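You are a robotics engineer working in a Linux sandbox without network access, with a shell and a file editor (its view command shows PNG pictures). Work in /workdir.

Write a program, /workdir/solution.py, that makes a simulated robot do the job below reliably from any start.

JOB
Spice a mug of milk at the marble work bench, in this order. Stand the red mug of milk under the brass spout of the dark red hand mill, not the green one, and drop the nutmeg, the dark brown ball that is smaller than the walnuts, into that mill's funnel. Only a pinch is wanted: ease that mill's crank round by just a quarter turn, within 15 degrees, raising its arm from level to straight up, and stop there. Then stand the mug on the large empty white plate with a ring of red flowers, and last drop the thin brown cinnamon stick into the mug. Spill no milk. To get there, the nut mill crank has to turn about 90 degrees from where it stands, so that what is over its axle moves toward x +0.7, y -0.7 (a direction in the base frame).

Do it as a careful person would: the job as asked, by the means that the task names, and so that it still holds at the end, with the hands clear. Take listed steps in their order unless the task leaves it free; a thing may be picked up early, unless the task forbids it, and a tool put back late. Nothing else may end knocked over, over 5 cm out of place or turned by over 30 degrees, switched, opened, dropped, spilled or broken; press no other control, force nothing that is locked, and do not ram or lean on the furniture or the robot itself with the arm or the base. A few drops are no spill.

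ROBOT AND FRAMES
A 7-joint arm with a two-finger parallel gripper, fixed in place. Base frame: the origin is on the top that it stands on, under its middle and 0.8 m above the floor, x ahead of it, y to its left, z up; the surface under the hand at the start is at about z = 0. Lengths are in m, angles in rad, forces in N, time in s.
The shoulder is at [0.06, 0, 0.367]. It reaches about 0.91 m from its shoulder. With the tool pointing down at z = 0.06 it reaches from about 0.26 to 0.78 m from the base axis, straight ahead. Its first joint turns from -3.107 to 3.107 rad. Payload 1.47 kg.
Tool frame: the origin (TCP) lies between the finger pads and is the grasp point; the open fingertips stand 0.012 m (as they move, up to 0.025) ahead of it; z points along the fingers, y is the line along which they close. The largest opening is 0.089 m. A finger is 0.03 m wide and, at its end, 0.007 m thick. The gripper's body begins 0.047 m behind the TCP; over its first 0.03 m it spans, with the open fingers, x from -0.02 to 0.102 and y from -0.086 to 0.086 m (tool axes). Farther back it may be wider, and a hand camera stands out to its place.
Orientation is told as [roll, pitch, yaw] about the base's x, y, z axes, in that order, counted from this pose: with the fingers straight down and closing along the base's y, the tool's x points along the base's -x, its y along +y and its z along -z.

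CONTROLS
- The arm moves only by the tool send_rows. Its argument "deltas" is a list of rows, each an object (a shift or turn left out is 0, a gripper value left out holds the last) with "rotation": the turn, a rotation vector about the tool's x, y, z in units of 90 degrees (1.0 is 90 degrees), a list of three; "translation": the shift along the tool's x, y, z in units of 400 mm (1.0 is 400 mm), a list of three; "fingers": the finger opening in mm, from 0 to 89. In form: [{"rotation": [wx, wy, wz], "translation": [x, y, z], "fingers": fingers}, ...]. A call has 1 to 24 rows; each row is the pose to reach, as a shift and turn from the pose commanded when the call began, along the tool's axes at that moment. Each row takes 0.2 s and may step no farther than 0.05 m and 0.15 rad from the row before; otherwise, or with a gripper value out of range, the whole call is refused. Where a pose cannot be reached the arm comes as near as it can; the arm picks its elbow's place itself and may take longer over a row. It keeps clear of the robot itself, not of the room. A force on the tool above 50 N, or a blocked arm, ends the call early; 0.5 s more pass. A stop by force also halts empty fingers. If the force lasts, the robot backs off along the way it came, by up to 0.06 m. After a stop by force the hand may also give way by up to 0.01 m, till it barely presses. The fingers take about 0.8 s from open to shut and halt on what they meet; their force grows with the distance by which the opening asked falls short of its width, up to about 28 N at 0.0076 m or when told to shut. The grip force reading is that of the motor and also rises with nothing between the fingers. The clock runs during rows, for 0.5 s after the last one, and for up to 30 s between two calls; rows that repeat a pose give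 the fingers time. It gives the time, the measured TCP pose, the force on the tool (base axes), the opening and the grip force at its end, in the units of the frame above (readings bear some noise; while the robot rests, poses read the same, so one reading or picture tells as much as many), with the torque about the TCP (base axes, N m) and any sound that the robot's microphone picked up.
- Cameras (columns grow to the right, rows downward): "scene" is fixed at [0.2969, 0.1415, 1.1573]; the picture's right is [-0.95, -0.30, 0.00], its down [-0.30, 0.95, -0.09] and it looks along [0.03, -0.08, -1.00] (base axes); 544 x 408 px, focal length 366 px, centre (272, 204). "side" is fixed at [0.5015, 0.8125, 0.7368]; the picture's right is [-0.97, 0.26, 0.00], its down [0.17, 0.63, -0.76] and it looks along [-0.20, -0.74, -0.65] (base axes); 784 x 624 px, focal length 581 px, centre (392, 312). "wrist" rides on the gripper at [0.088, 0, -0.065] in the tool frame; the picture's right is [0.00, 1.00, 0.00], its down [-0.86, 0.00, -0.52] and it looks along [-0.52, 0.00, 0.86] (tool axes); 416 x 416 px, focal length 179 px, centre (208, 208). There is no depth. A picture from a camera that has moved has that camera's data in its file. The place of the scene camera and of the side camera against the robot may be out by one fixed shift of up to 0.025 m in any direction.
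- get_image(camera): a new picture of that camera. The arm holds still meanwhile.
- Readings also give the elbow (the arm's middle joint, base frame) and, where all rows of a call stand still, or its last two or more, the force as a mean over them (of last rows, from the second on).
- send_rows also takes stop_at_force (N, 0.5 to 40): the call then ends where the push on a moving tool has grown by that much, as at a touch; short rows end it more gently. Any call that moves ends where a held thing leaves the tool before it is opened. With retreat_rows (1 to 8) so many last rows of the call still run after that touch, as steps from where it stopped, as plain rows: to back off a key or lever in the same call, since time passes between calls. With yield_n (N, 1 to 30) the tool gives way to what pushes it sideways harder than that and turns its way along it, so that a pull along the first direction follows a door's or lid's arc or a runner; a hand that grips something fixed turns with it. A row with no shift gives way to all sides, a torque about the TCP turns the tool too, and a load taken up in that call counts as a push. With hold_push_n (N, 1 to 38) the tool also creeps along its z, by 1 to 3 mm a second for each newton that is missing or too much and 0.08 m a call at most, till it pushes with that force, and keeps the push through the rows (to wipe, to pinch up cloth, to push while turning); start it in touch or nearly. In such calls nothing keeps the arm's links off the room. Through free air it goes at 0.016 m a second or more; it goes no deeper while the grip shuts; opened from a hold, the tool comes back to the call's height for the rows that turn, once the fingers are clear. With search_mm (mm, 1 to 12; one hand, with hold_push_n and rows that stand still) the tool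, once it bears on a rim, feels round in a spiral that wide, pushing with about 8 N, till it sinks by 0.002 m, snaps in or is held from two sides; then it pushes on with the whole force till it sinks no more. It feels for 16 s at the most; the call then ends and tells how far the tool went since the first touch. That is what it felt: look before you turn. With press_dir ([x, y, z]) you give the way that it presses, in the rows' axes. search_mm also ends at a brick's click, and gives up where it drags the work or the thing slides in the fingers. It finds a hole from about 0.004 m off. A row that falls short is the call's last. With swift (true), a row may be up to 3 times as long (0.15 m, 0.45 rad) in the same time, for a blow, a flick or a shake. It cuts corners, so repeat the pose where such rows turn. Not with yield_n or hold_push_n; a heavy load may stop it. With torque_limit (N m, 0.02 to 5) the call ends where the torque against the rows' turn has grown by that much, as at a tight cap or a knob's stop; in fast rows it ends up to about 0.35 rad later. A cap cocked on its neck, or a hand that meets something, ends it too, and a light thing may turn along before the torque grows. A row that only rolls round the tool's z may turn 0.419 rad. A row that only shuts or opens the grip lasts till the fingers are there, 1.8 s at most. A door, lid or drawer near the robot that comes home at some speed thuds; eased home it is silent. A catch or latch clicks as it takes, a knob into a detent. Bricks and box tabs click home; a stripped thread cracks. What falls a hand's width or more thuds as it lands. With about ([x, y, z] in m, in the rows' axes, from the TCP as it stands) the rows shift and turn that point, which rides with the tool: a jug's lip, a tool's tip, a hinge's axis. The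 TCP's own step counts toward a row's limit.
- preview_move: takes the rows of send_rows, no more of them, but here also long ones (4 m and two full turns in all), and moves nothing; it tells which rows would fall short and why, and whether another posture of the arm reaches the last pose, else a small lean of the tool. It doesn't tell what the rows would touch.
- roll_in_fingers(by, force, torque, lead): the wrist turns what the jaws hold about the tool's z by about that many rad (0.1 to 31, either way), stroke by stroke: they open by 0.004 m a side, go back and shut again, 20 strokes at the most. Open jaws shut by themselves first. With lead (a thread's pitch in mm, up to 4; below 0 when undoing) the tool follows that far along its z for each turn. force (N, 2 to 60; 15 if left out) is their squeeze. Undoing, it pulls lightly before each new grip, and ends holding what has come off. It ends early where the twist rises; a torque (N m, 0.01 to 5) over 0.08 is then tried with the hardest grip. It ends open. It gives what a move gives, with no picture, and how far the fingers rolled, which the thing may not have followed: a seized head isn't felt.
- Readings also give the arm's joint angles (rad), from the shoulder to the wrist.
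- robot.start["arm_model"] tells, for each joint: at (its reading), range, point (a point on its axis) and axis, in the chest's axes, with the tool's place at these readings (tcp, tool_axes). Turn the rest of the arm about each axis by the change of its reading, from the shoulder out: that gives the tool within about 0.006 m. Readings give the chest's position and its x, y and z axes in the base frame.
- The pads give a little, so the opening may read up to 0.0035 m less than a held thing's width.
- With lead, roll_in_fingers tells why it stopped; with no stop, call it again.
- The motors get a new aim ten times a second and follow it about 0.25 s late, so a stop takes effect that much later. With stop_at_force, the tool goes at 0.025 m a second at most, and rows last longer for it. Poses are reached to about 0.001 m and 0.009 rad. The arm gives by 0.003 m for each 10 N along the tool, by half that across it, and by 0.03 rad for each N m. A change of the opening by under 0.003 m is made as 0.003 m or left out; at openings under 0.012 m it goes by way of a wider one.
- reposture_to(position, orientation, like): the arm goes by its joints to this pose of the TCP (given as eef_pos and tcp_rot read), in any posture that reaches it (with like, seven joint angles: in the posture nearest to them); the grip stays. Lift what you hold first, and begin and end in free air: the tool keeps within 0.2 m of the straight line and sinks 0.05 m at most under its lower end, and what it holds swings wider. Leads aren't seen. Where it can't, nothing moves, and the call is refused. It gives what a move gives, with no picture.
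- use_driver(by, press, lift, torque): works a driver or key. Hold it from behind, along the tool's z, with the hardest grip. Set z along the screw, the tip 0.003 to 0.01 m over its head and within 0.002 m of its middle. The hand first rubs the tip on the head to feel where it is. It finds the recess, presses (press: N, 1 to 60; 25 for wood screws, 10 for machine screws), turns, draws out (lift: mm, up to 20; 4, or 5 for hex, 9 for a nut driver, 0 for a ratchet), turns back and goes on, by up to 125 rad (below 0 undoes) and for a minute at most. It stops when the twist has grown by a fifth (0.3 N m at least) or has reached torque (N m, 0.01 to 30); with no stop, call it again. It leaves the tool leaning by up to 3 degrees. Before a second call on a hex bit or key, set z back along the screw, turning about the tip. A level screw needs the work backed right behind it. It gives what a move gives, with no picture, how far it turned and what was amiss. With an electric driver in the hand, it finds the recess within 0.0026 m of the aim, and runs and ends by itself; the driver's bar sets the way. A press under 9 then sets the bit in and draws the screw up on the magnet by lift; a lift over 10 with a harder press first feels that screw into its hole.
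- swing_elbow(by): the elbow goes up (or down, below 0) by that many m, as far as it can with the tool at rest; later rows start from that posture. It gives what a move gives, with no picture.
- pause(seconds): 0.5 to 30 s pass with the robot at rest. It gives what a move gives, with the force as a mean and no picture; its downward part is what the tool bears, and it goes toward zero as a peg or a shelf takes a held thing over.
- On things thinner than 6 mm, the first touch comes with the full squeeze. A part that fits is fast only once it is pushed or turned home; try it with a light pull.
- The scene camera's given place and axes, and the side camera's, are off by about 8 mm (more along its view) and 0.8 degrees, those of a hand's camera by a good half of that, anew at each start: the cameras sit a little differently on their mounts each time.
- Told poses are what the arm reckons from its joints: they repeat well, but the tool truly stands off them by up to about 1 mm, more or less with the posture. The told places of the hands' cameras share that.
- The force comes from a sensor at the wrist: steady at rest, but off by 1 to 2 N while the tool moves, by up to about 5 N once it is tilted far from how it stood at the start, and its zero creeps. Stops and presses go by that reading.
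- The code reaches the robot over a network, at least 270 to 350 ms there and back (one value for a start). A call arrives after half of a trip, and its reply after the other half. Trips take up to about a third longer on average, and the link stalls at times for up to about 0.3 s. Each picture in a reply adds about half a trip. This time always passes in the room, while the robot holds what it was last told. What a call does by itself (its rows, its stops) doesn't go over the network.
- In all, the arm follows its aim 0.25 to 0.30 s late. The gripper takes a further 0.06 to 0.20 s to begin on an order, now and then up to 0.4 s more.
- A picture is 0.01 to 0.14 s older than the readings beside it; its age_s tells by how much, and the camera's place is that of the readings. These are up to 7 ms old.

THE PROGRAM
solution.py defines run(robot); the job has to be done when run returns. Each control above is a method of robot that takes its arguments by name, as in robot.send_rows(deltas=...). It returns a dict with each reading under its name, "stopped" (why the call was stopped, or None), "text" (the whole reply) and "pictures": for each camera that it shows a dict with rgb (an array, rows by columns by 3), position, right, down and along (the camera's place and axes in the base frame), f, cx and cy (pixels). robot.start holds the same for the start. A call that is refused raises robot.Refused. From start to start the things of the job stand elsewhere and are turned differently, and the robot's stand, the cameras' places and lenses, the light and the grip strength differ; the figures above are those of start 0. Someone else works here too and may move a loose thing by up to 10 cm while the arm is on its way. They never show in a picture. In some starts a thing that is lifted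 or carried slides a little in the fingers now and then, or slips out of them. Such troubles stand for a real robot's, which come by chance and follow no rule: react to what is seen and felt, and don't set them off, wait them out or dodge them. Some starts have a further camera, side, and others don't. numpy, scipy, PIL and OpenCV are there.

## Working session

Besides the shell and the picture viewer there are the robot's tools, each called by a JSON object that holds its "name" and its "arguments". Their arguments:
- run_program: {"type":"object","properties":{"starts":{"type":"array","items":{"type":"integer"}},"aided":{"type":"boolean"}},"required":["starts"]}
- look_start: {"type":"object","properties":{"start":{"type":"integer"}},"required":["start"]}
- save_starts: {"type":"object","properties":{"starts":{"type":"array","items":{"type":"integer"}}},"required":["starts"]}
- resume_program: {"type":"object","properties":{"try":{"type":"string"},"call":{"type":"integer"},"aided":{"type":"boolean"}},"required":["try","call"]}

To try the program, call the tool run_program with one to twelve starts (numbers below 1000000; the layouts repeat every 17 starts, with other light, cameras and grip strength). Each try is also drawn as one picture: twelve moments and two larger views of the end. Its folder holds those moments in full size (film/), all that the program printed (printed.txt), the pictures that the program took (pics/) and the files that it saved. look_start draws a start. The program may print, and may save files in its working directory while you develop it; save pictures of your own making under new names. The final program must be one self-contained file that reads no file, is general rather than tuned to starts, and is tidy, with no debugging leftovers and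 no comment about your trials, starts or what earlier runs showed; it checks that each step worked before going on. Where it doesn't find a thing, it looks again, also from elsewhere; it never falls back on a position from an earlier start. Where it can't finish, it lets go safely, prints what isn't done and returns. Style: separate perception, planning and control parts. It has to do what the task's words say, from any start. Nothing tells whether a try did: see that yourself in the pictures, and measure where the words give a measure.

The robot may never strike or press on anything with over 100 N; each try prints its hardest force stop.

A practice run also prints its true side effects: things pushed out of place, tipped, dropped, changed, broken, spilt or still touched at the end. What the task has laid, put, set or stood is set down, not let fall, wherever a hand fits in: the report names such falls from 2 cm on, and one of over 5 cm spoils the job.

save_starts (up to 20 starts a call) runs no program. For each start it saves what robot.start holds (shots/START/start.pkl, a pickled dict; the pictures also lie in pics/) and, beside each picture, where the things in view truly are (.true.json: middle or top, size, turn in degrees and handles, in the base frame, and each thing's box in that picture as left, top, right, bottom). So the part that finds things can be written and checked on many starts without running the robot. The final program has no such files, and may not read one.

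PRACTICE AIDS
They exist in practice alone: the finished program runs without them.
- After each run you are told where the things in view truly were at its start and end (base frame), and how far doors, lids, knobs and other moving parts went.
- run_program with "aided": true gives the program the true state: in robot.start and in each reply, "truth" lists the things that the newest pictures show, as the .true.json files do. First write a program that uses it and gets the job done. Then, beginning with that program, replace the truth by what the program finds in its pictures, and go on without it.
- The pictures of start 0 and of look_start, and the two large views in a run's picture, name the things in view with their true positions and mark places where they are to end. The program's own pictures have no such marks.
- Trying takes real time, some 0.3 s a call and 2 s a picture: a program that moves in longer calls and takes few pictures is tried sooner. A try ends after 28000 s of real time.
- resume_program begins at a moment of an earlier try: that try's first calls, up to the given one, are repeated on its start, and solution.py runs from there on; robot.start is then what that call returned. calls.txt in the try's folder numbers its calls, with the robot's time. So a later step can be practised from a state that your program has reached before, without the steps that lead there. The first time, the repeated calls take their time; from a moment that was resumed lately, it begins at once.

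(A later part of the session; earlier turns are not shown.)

View /workdir/v/scene0.png

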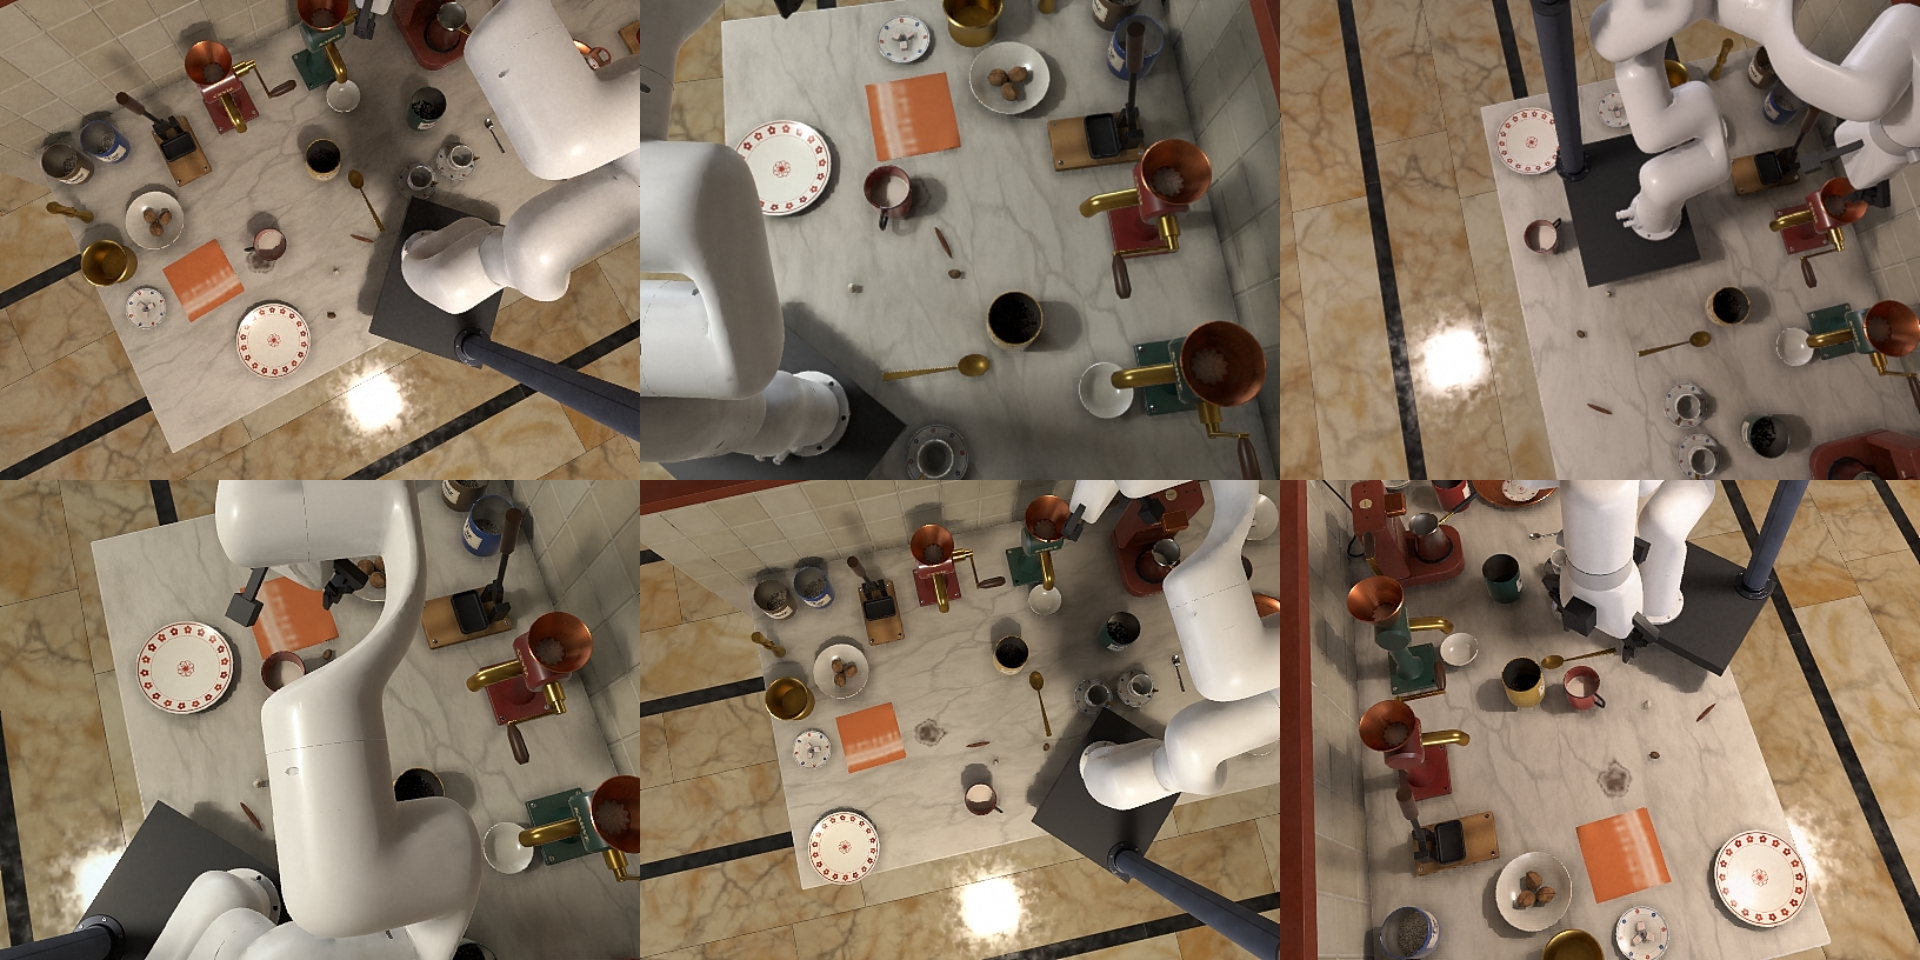

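View /workdir/v/scene6.png

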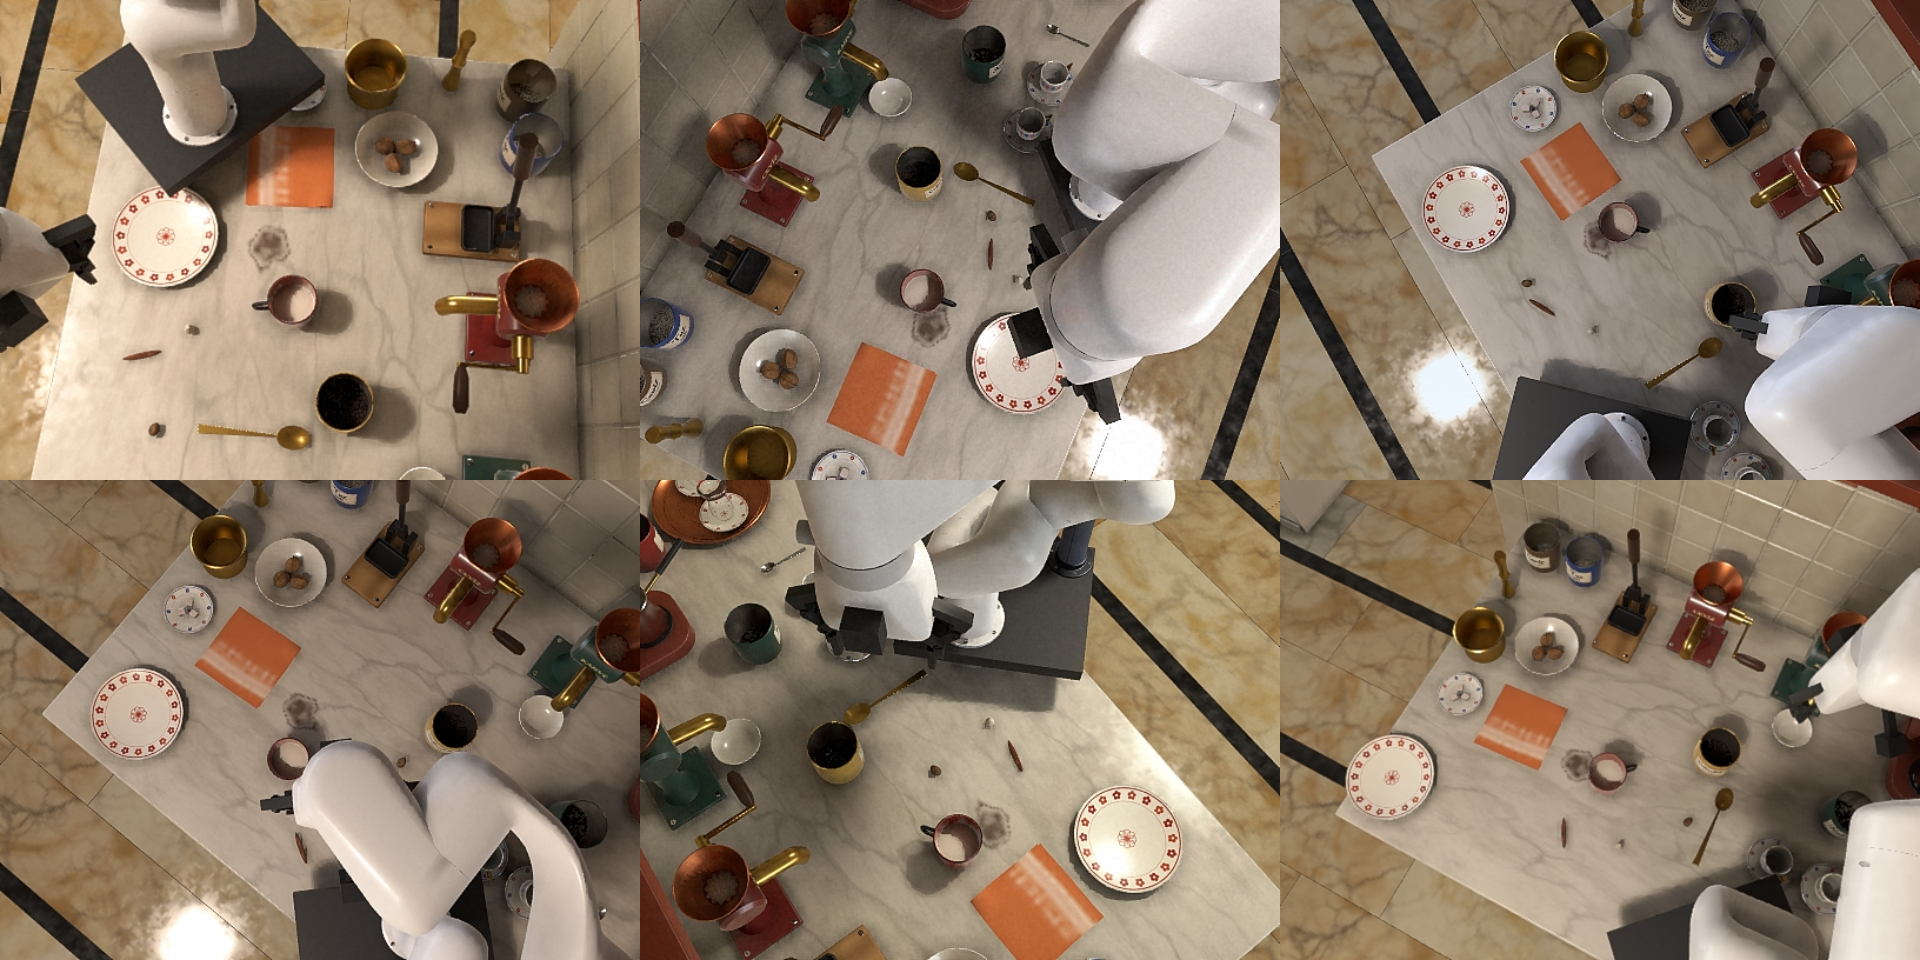

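View /workdir/v/scene12.png

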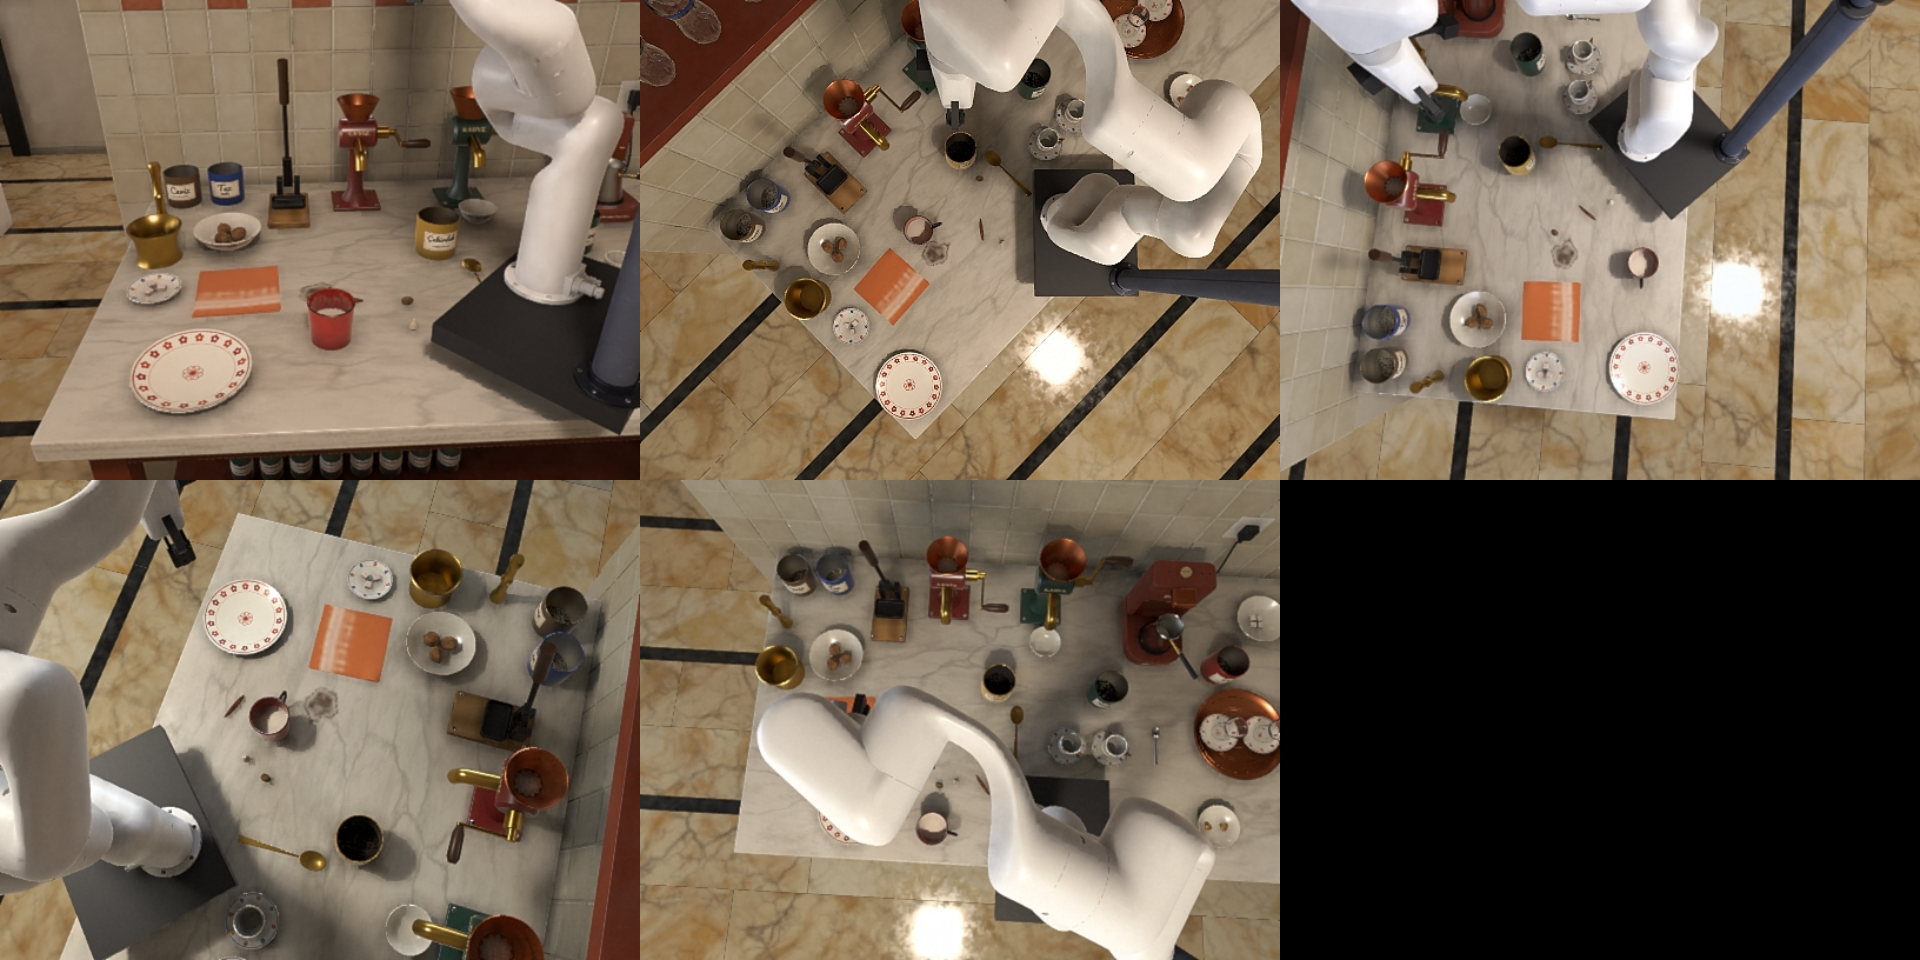

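```bash
cd /workdir; python3 -c "
import cv2,numpy as np
ims=[cv2.imread(f'shots/{s}/pics/000_side.png') for s in range(17)]
for k in range(0,17,6):
    L=[cv2.resize(i,(654,520),interpolation=cv2.INTER_AREA) for i in ims[k:k+6]]
    while len(L)<6: L.append(np.zeros_like(L[0]))
    cv2.imwrite(f'v/side{k}.png',np.vstack([np.hstack(L[:3]),np.hstack(L[3:])]))
ims=[cv2.imread(f'shots/{s}/pics/000_wrist.png') for s in range(17)]
L=ims[:15]
cv2.imwrite('v/wrist.png',np.vstack([np.hstack(L[:5]),np.hstack(L[5:10]),np.hstack(L[10:15])]))
"
```

```text
(no output)
```

View /workdir/v/side0.png

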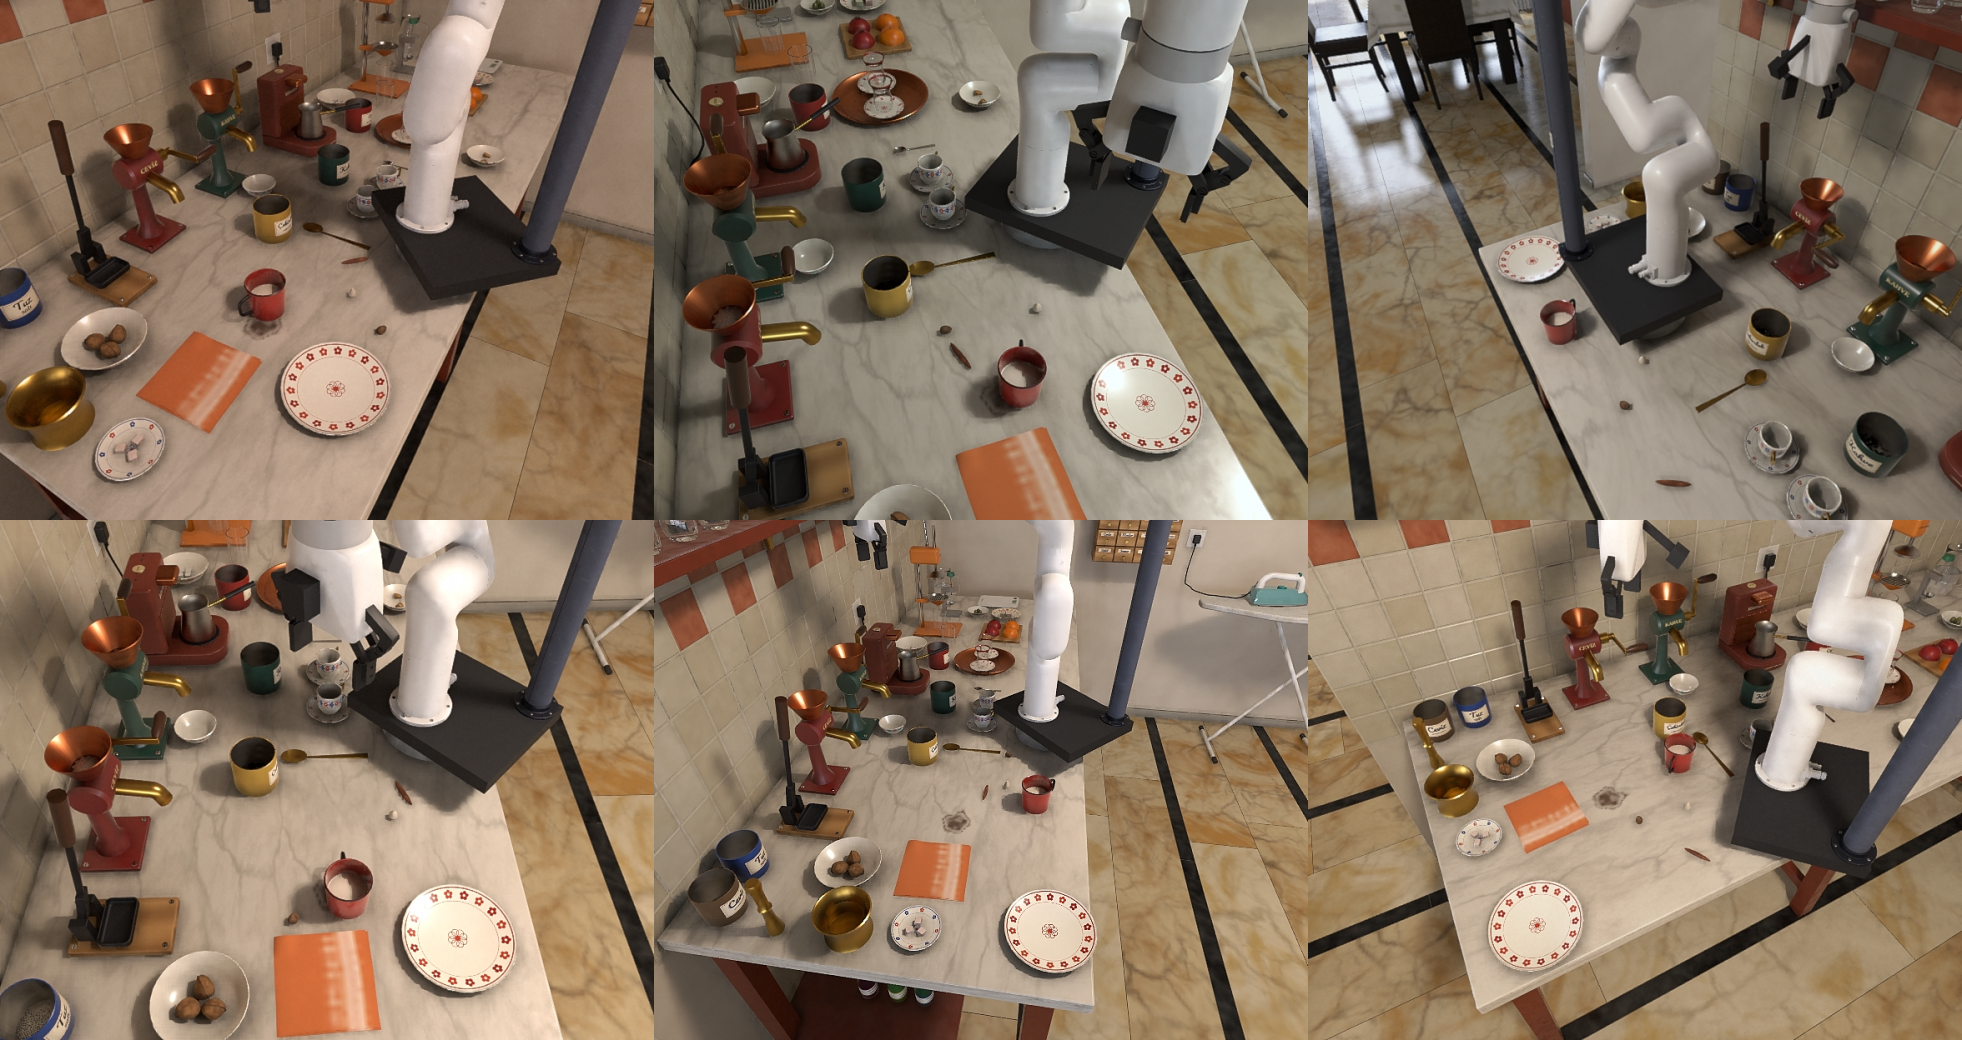

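View /workdir/v/side6.png

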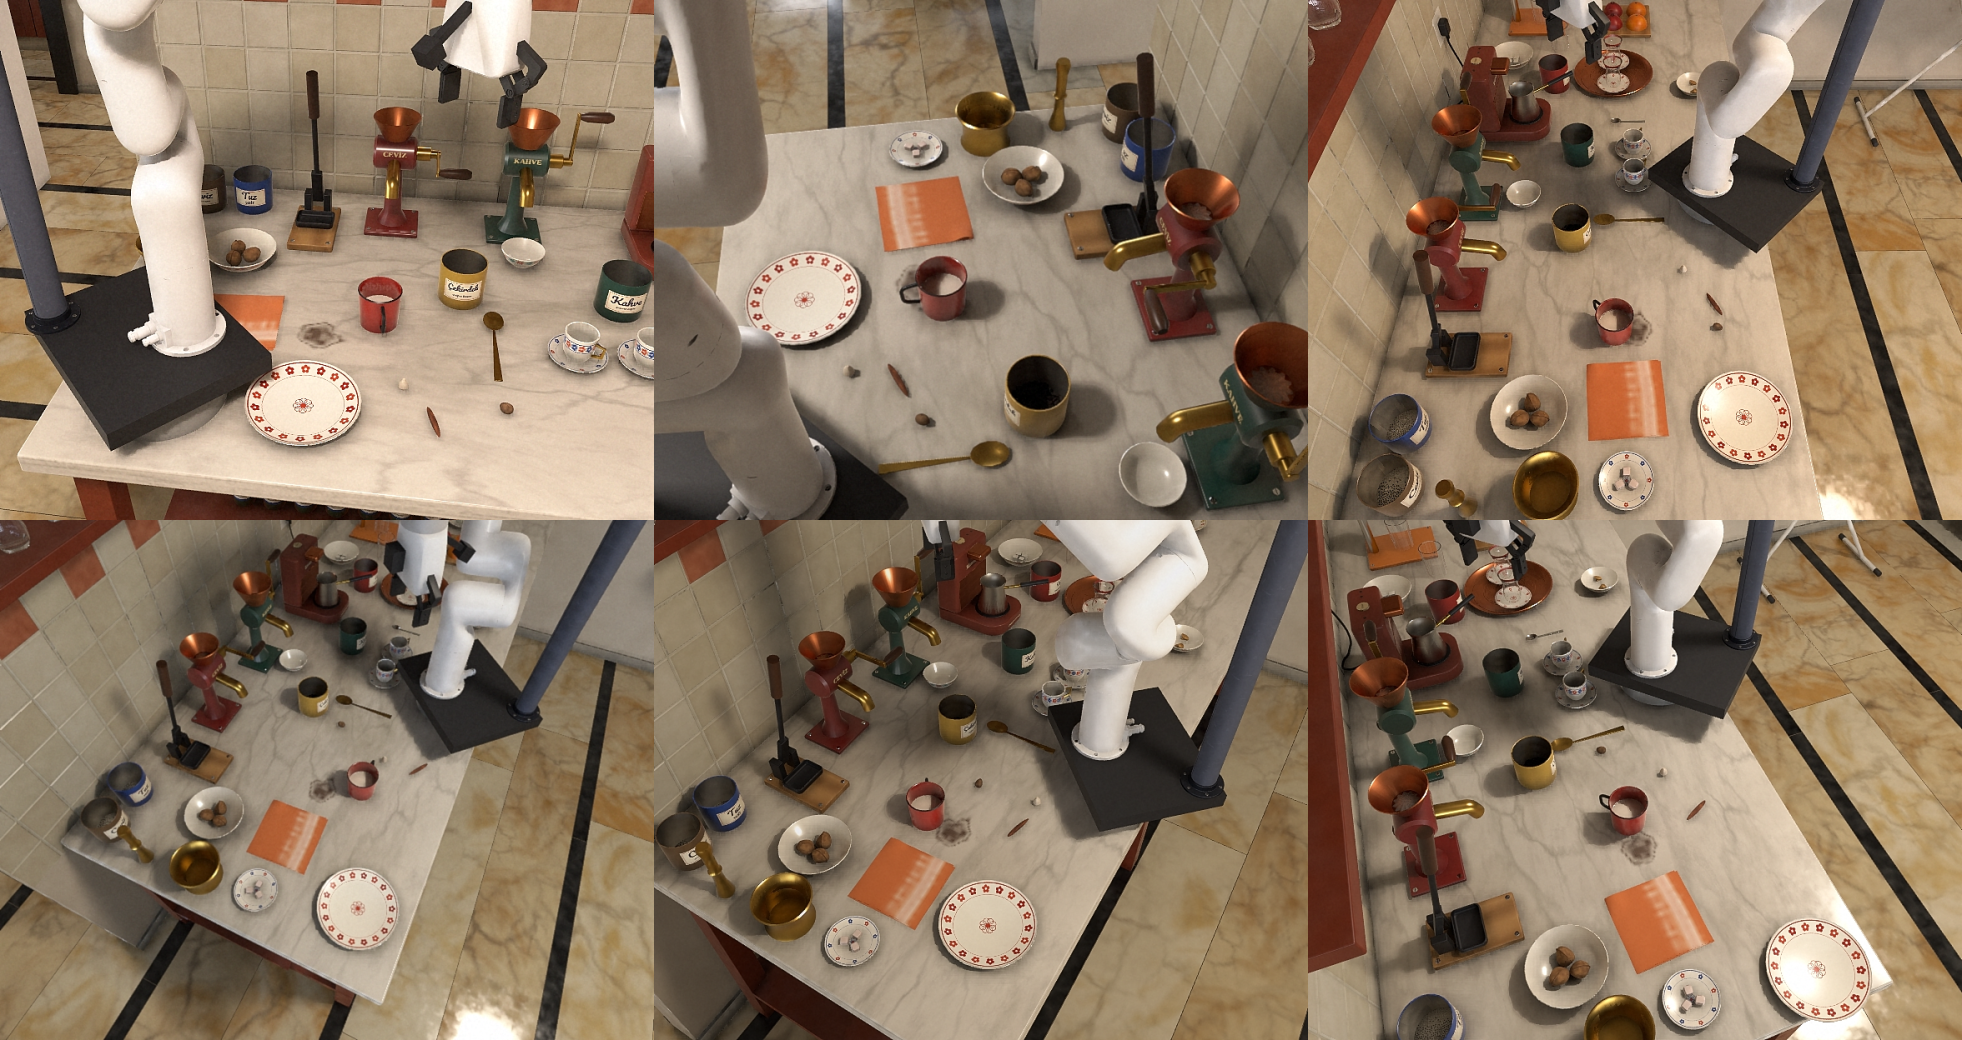

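View /workdir/v/side12.png

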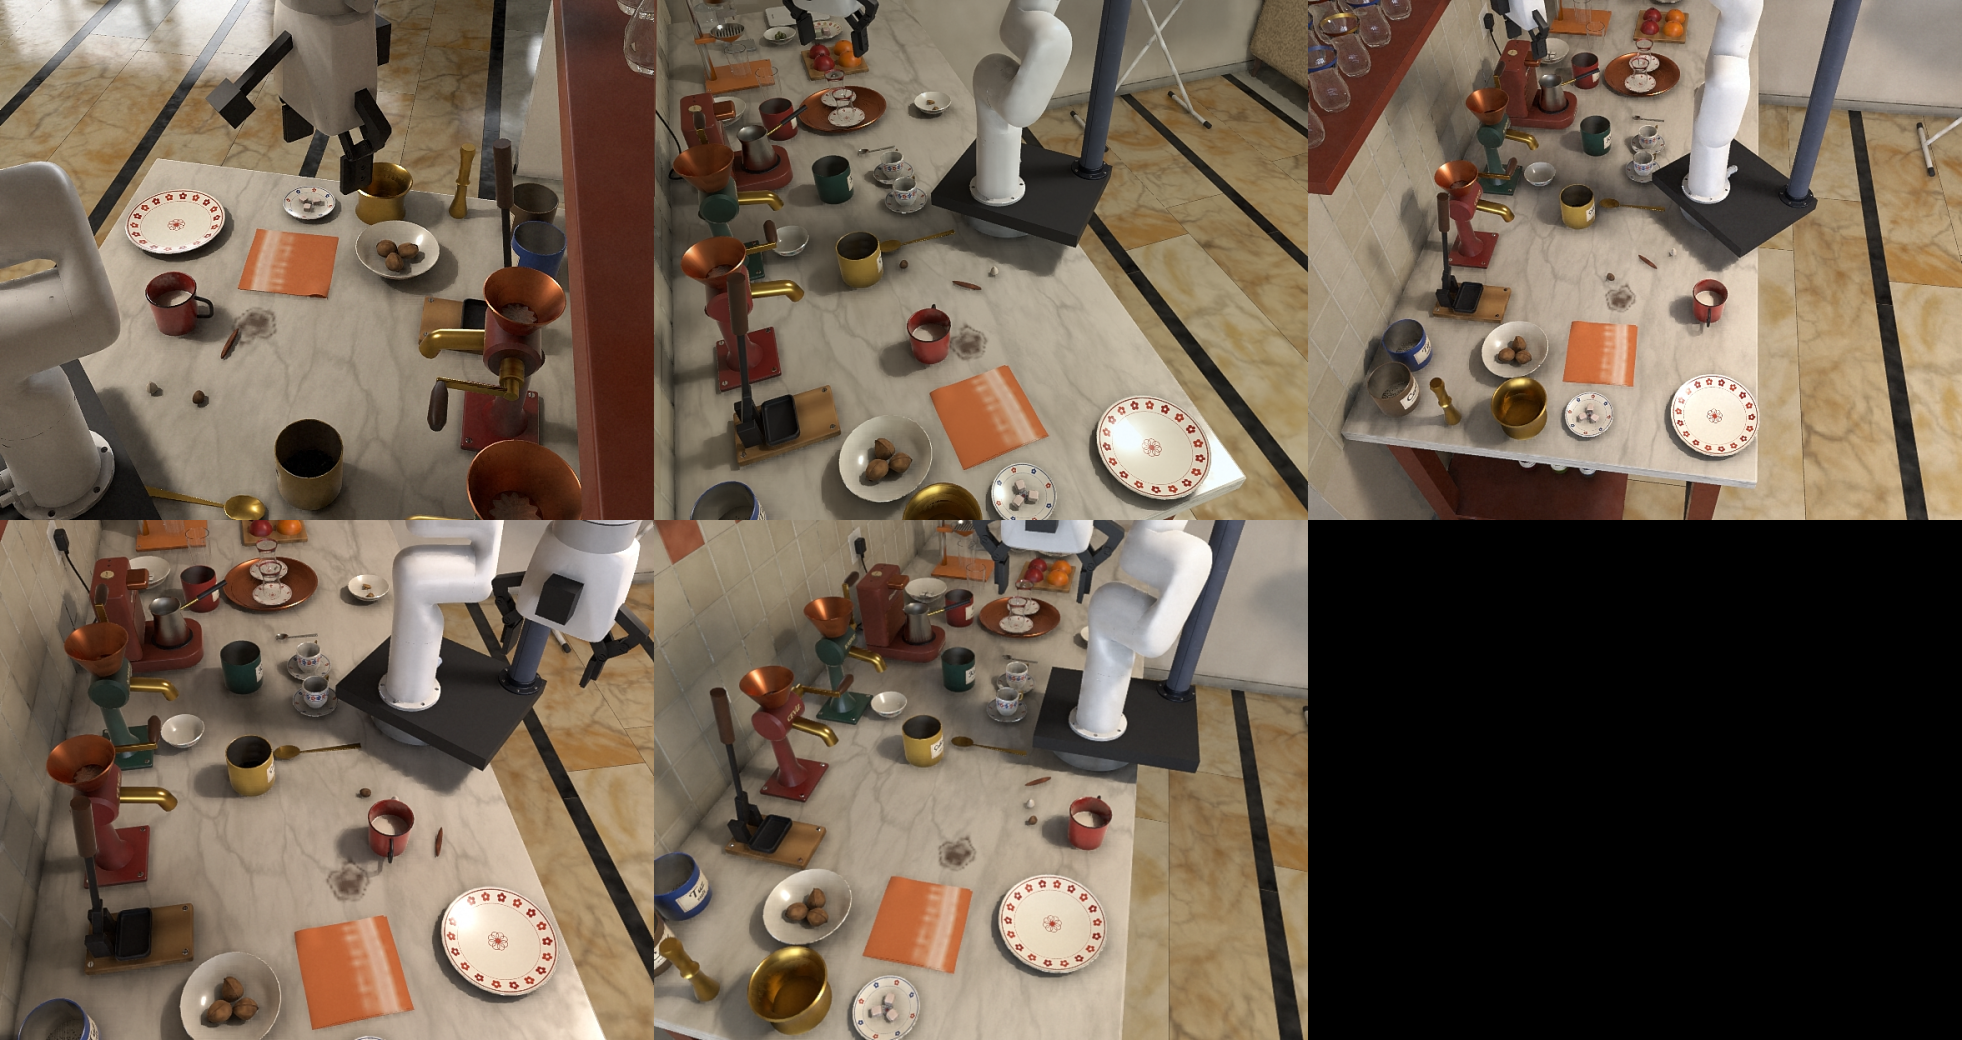

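View /workdir/v/wrist.png

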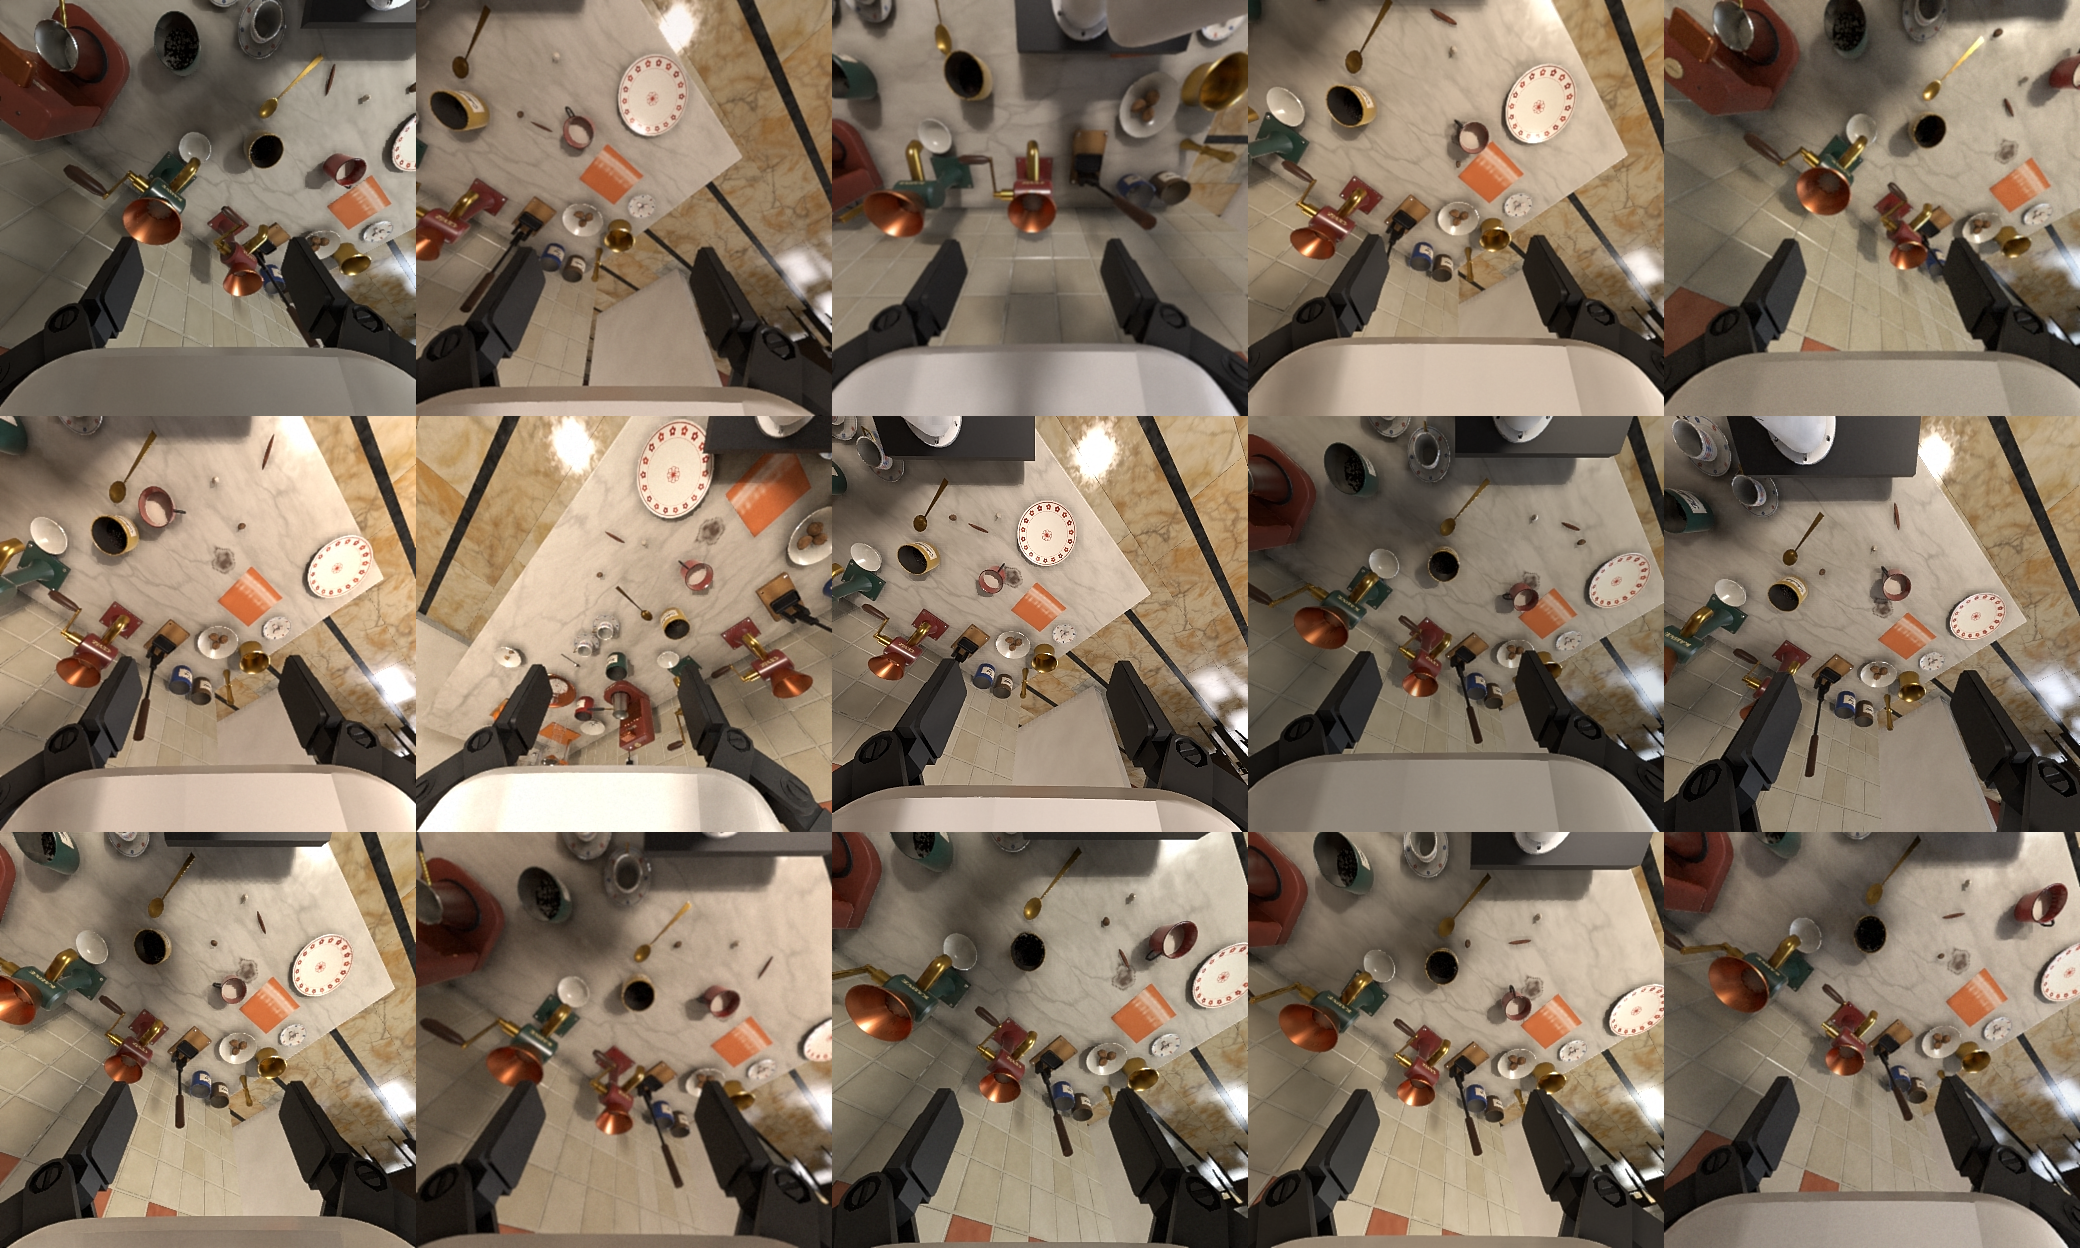

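```bash
cd /workdir; mkdir -p dev; cat > dev/data.py <<'E'
import json,pickle,numpy as np,os
def load(s):
    d=pickle.load(open(f'/workdir/shots/{s}/start.pkl','rb'))
    T={}
    for c in d['pictures']:
        for t in json.load(open(f'/workdir/shots/{s}/pics/000_{c}.true.json'))['things']:
            T.setdefault(t['name'],t)
    return d,T
def millframe(T):
    h=np.array(T['nut mill hopper']['top'][:2]); sp=np.array(T['spot under the nut mill spout']['top'][:2])
    a=np.radians(T['nut mill hopper']['yaw']-90)
    u=np.array([np.cos(a),np.sin(a)]); w=np.array([-u[1],u[0]])
    return h,u,w
def proj(p,X):
    X=np.asarray(X,float)-p['position']
    z=X@p['along']
    return np.stack([p['cx']+p['f']*(X@p['right'])/z,p['cy']+p['f']*(X@p['down'])/z],-1)
E
cat > /tmp/a.py <<'E'
import sys; sys.path.insert(0,'/workdir/dev')
from data import *
import cv2
out=[]
for s in range(17):
    d,T=load(s); h,u,w=millframe(T)
    f=lambda p:np.round([(np.array(p[:2])-h)@u,(np.array(p[:2])-h)@w],3)
    print(s,'base',f([0,0]),'heading',round(np.degrees(np.arctan2(w[0],u[0]))),'spot',f(T['spot under the nut mill spout']['top']),*[ (n[:4],f(T[n]['centre']).tolist()) for n in('enamel mug','nutmeg','cinnamon stick','dessert plate')])
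# rectified top view of bench
acc=[]
res=0.002
U,W=np.meshgrid(np.arange(-0.2,0.8,res),np.arange(-0.6,0.8,res),indexing='ij')
for s in range(17):
    d,T=load(s); h,u,w=millframe(T)
    X=np.dstack([h[0]+U*u[0]+W*w[0],h[1]+U*u[1]+W*w[1],0*U])
    p=d['pictures']['scene']; q=proj(p,X).astype(np.float32)
    im=cv2.remap(p['rgb'].astype(np.float32),q[...,0],q[...,1],cv2.INTER_LINEAR,borderValue=(np.nan,)*3)
    if s!=12: acc.append(im)
m=np.nan_to_num(np.nanmedian(acc,0)).astype(np.uint8)[...,::-1]
m=cv2.resize(m,None,fx=2,fy=2)
px=lambda a,b:(int((b+0.6)/res*2),int((a+0.2)/res*2))
for a in np.arange(-0.2,0.8,0.1): cv2.line(m,px(a,-0.6),px(a,0.8),(255,255,0),1); cv2.putText(m,'%.1f'%a,px(a,-0.6),0,0.5,(0,255,0))
for b in np.arange(-0.6,0.8,0.1): cv2.line(m,px(-0.2,b),px(0.8,b),(255,255,0),1); cv2.putText(m,'%.1f'%b,px(-0.18,b),0,0.5,(0,255,0))
for s in range(17):
    d,T=load(s); h,u,w=millframe(T)
    f=lambda p:((np.array(p[:2])-h)@u,(np.array(p[:2])-h)@w)
    for n,c in(('enamel mug',(0,0,255)),('nutmeg',(0,0,0)),('cinnamon stick',(0,140,255)),('dessert plate',(255,0,0))):
        cv2.circle(m,px(*f(T[n]['centre'])),5,c,-1)
    cv2.circle(m,px(*f([0,0])),8,(0,255,0),2)
cv2.imwrite('v/map.png',m)
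E
python3 /tmp/a.py 2>&1 | grep -v Warn
```

```text
0 base [0.62  0.301] heading -135 spot [0.105 0.001] ('enam', [0.371, -0.082]) ('nutm', [0.605, -0.011]) ('cinn', [0.463, 0.151]) ('dess', [0.593, -0.173])
1 base [0.62  0.301] heading -135 spot [0.105 0.001] ('enam', [0.43, -0.091]) ('nutm', [0.328, 0.048]) ('cinn', [0.341, -0.011]) ('dess', [0.623, -0.192])
2 base [ 0.42 -0.1 ] heading 180 spot [ 0.105 -0.   ] ('enam', [0.627, -0.128]) ('nutm', [0.6, 0.129]) ('cinn', [0.597, 0.312]) ('dess', [0.613, -0.393])
3 base [0.62  0.301] heading -135 spot [0.105 0.001] ('enam', [0.412, -0.112]) ('nutm', [0.318, -0.163]) ('cinn', [0.536, 0.107]) ('dess', [0.595, -0.204])
4 base [0.62 0.35] heading -135 spot [0.105 0.   ] ('enam', [0.604, -0.003]) ('nutm', [0.501, 0.194]) ('cinn', [0.453, 0.013]) ('dess', [0.643, -0.394])
5 base [0.62  0.301] heading -135 spot [0.105 0.001] ('enam', [0.377, 0.095]) ('nutm', [0.493, -0.076]) ('cinn', [0.636, -0.0]) ('dess', [0.631, -0.38])
6 base [ 0.57  -0.349] heading 135 spot [ 0.105 -0.   ] ('enam', [0.351, -0.001]) ('nutm', [0.542, 0.218]) ('cinn', [0.583, 0.103]) ('dess', [0.577, -0.109])
7 base [0.62  0.301] heading -135 spot [0.105 0.001] ('enam', [0.37, -0.06]) ('nutm', [0.405, 0.146]) ('cinn', [0.436, 0.074]) ('dess', [0.581, -0.095])
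8 base [0.62  0.301] heading -135 spot [0.105 0.001] ('enam', [0.337, -0.1]) ('nutm', [0.577, -0.107]) ('cinn', [0.574, -0.045]) ('dess', [0.607, -0.313])
9 base [0.62 0.35] heading -135 spot [0.105 0.   ] ('enam', [0.488, -0.048]) ('nutm', [0.349, 0.117]) ('cinn', [0.607, 0.062]) ('dess', [0.605, -0.368])
10 base [0.62 0.25] heading -135 spot [ 0.105 -0.001] ('enam', [0.315, -0.095]) ('nutm', [0.371, 0.03]) ('cinn', [0.508, -0.031]) ('dess', [0.572, -0.269])
11 base [0.62 0.35] heading -135 spot [0.105 0.   ] ('enam', [0.383, -0.029]) ('nutm', [0.397, 0.159]) ('cinn', [0.54, -0.069]) ('dess', [0.607, -0.461])
12 base [0.57 0.3 ] heading -135 spot [ 0.105 -0.   ] ('enam', [0.508, -0.096]) ('nutm', [0.434, 0.054]) ('cinn', [0.421, -0.063]) ('dess', [0.607, -0.321])
13 base [0.62 0.25] heading -135 spot [ 0.105 -0.001] ('enam', [0.326, -0.084]) ('nutm', [0.33, 0.137]) ('cinn', [0.441, 0.035]) ('dess', [0.607, -0.431])
14 base [0.62 0.25] heading -135 spot [ 0.105 -0.001] ('enam', [0.609, -0.135]) ('nutm', [0.359, -0.051]) ('cinn', [0.445, 0.013]) ('dess', [0.637, -0.398])
15 base [0.62  0.301] heading -135 spot [0.105 0.001] ('enam', [0.477, -0.049]) ('nutm', [0.457, 0.078]) ('cinn', [0.573, -0.051]) ('dess', [0.617, -0.259])
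16 base [0.62 0.3 ] heading -90 spot [0.105 0.   ] ('enam', [0.637, 0.011]) ('nutm', [0.523, 0.004]) ('cinn', [0.514, 0.122]) ('dess', [0.598, -0.22])
```

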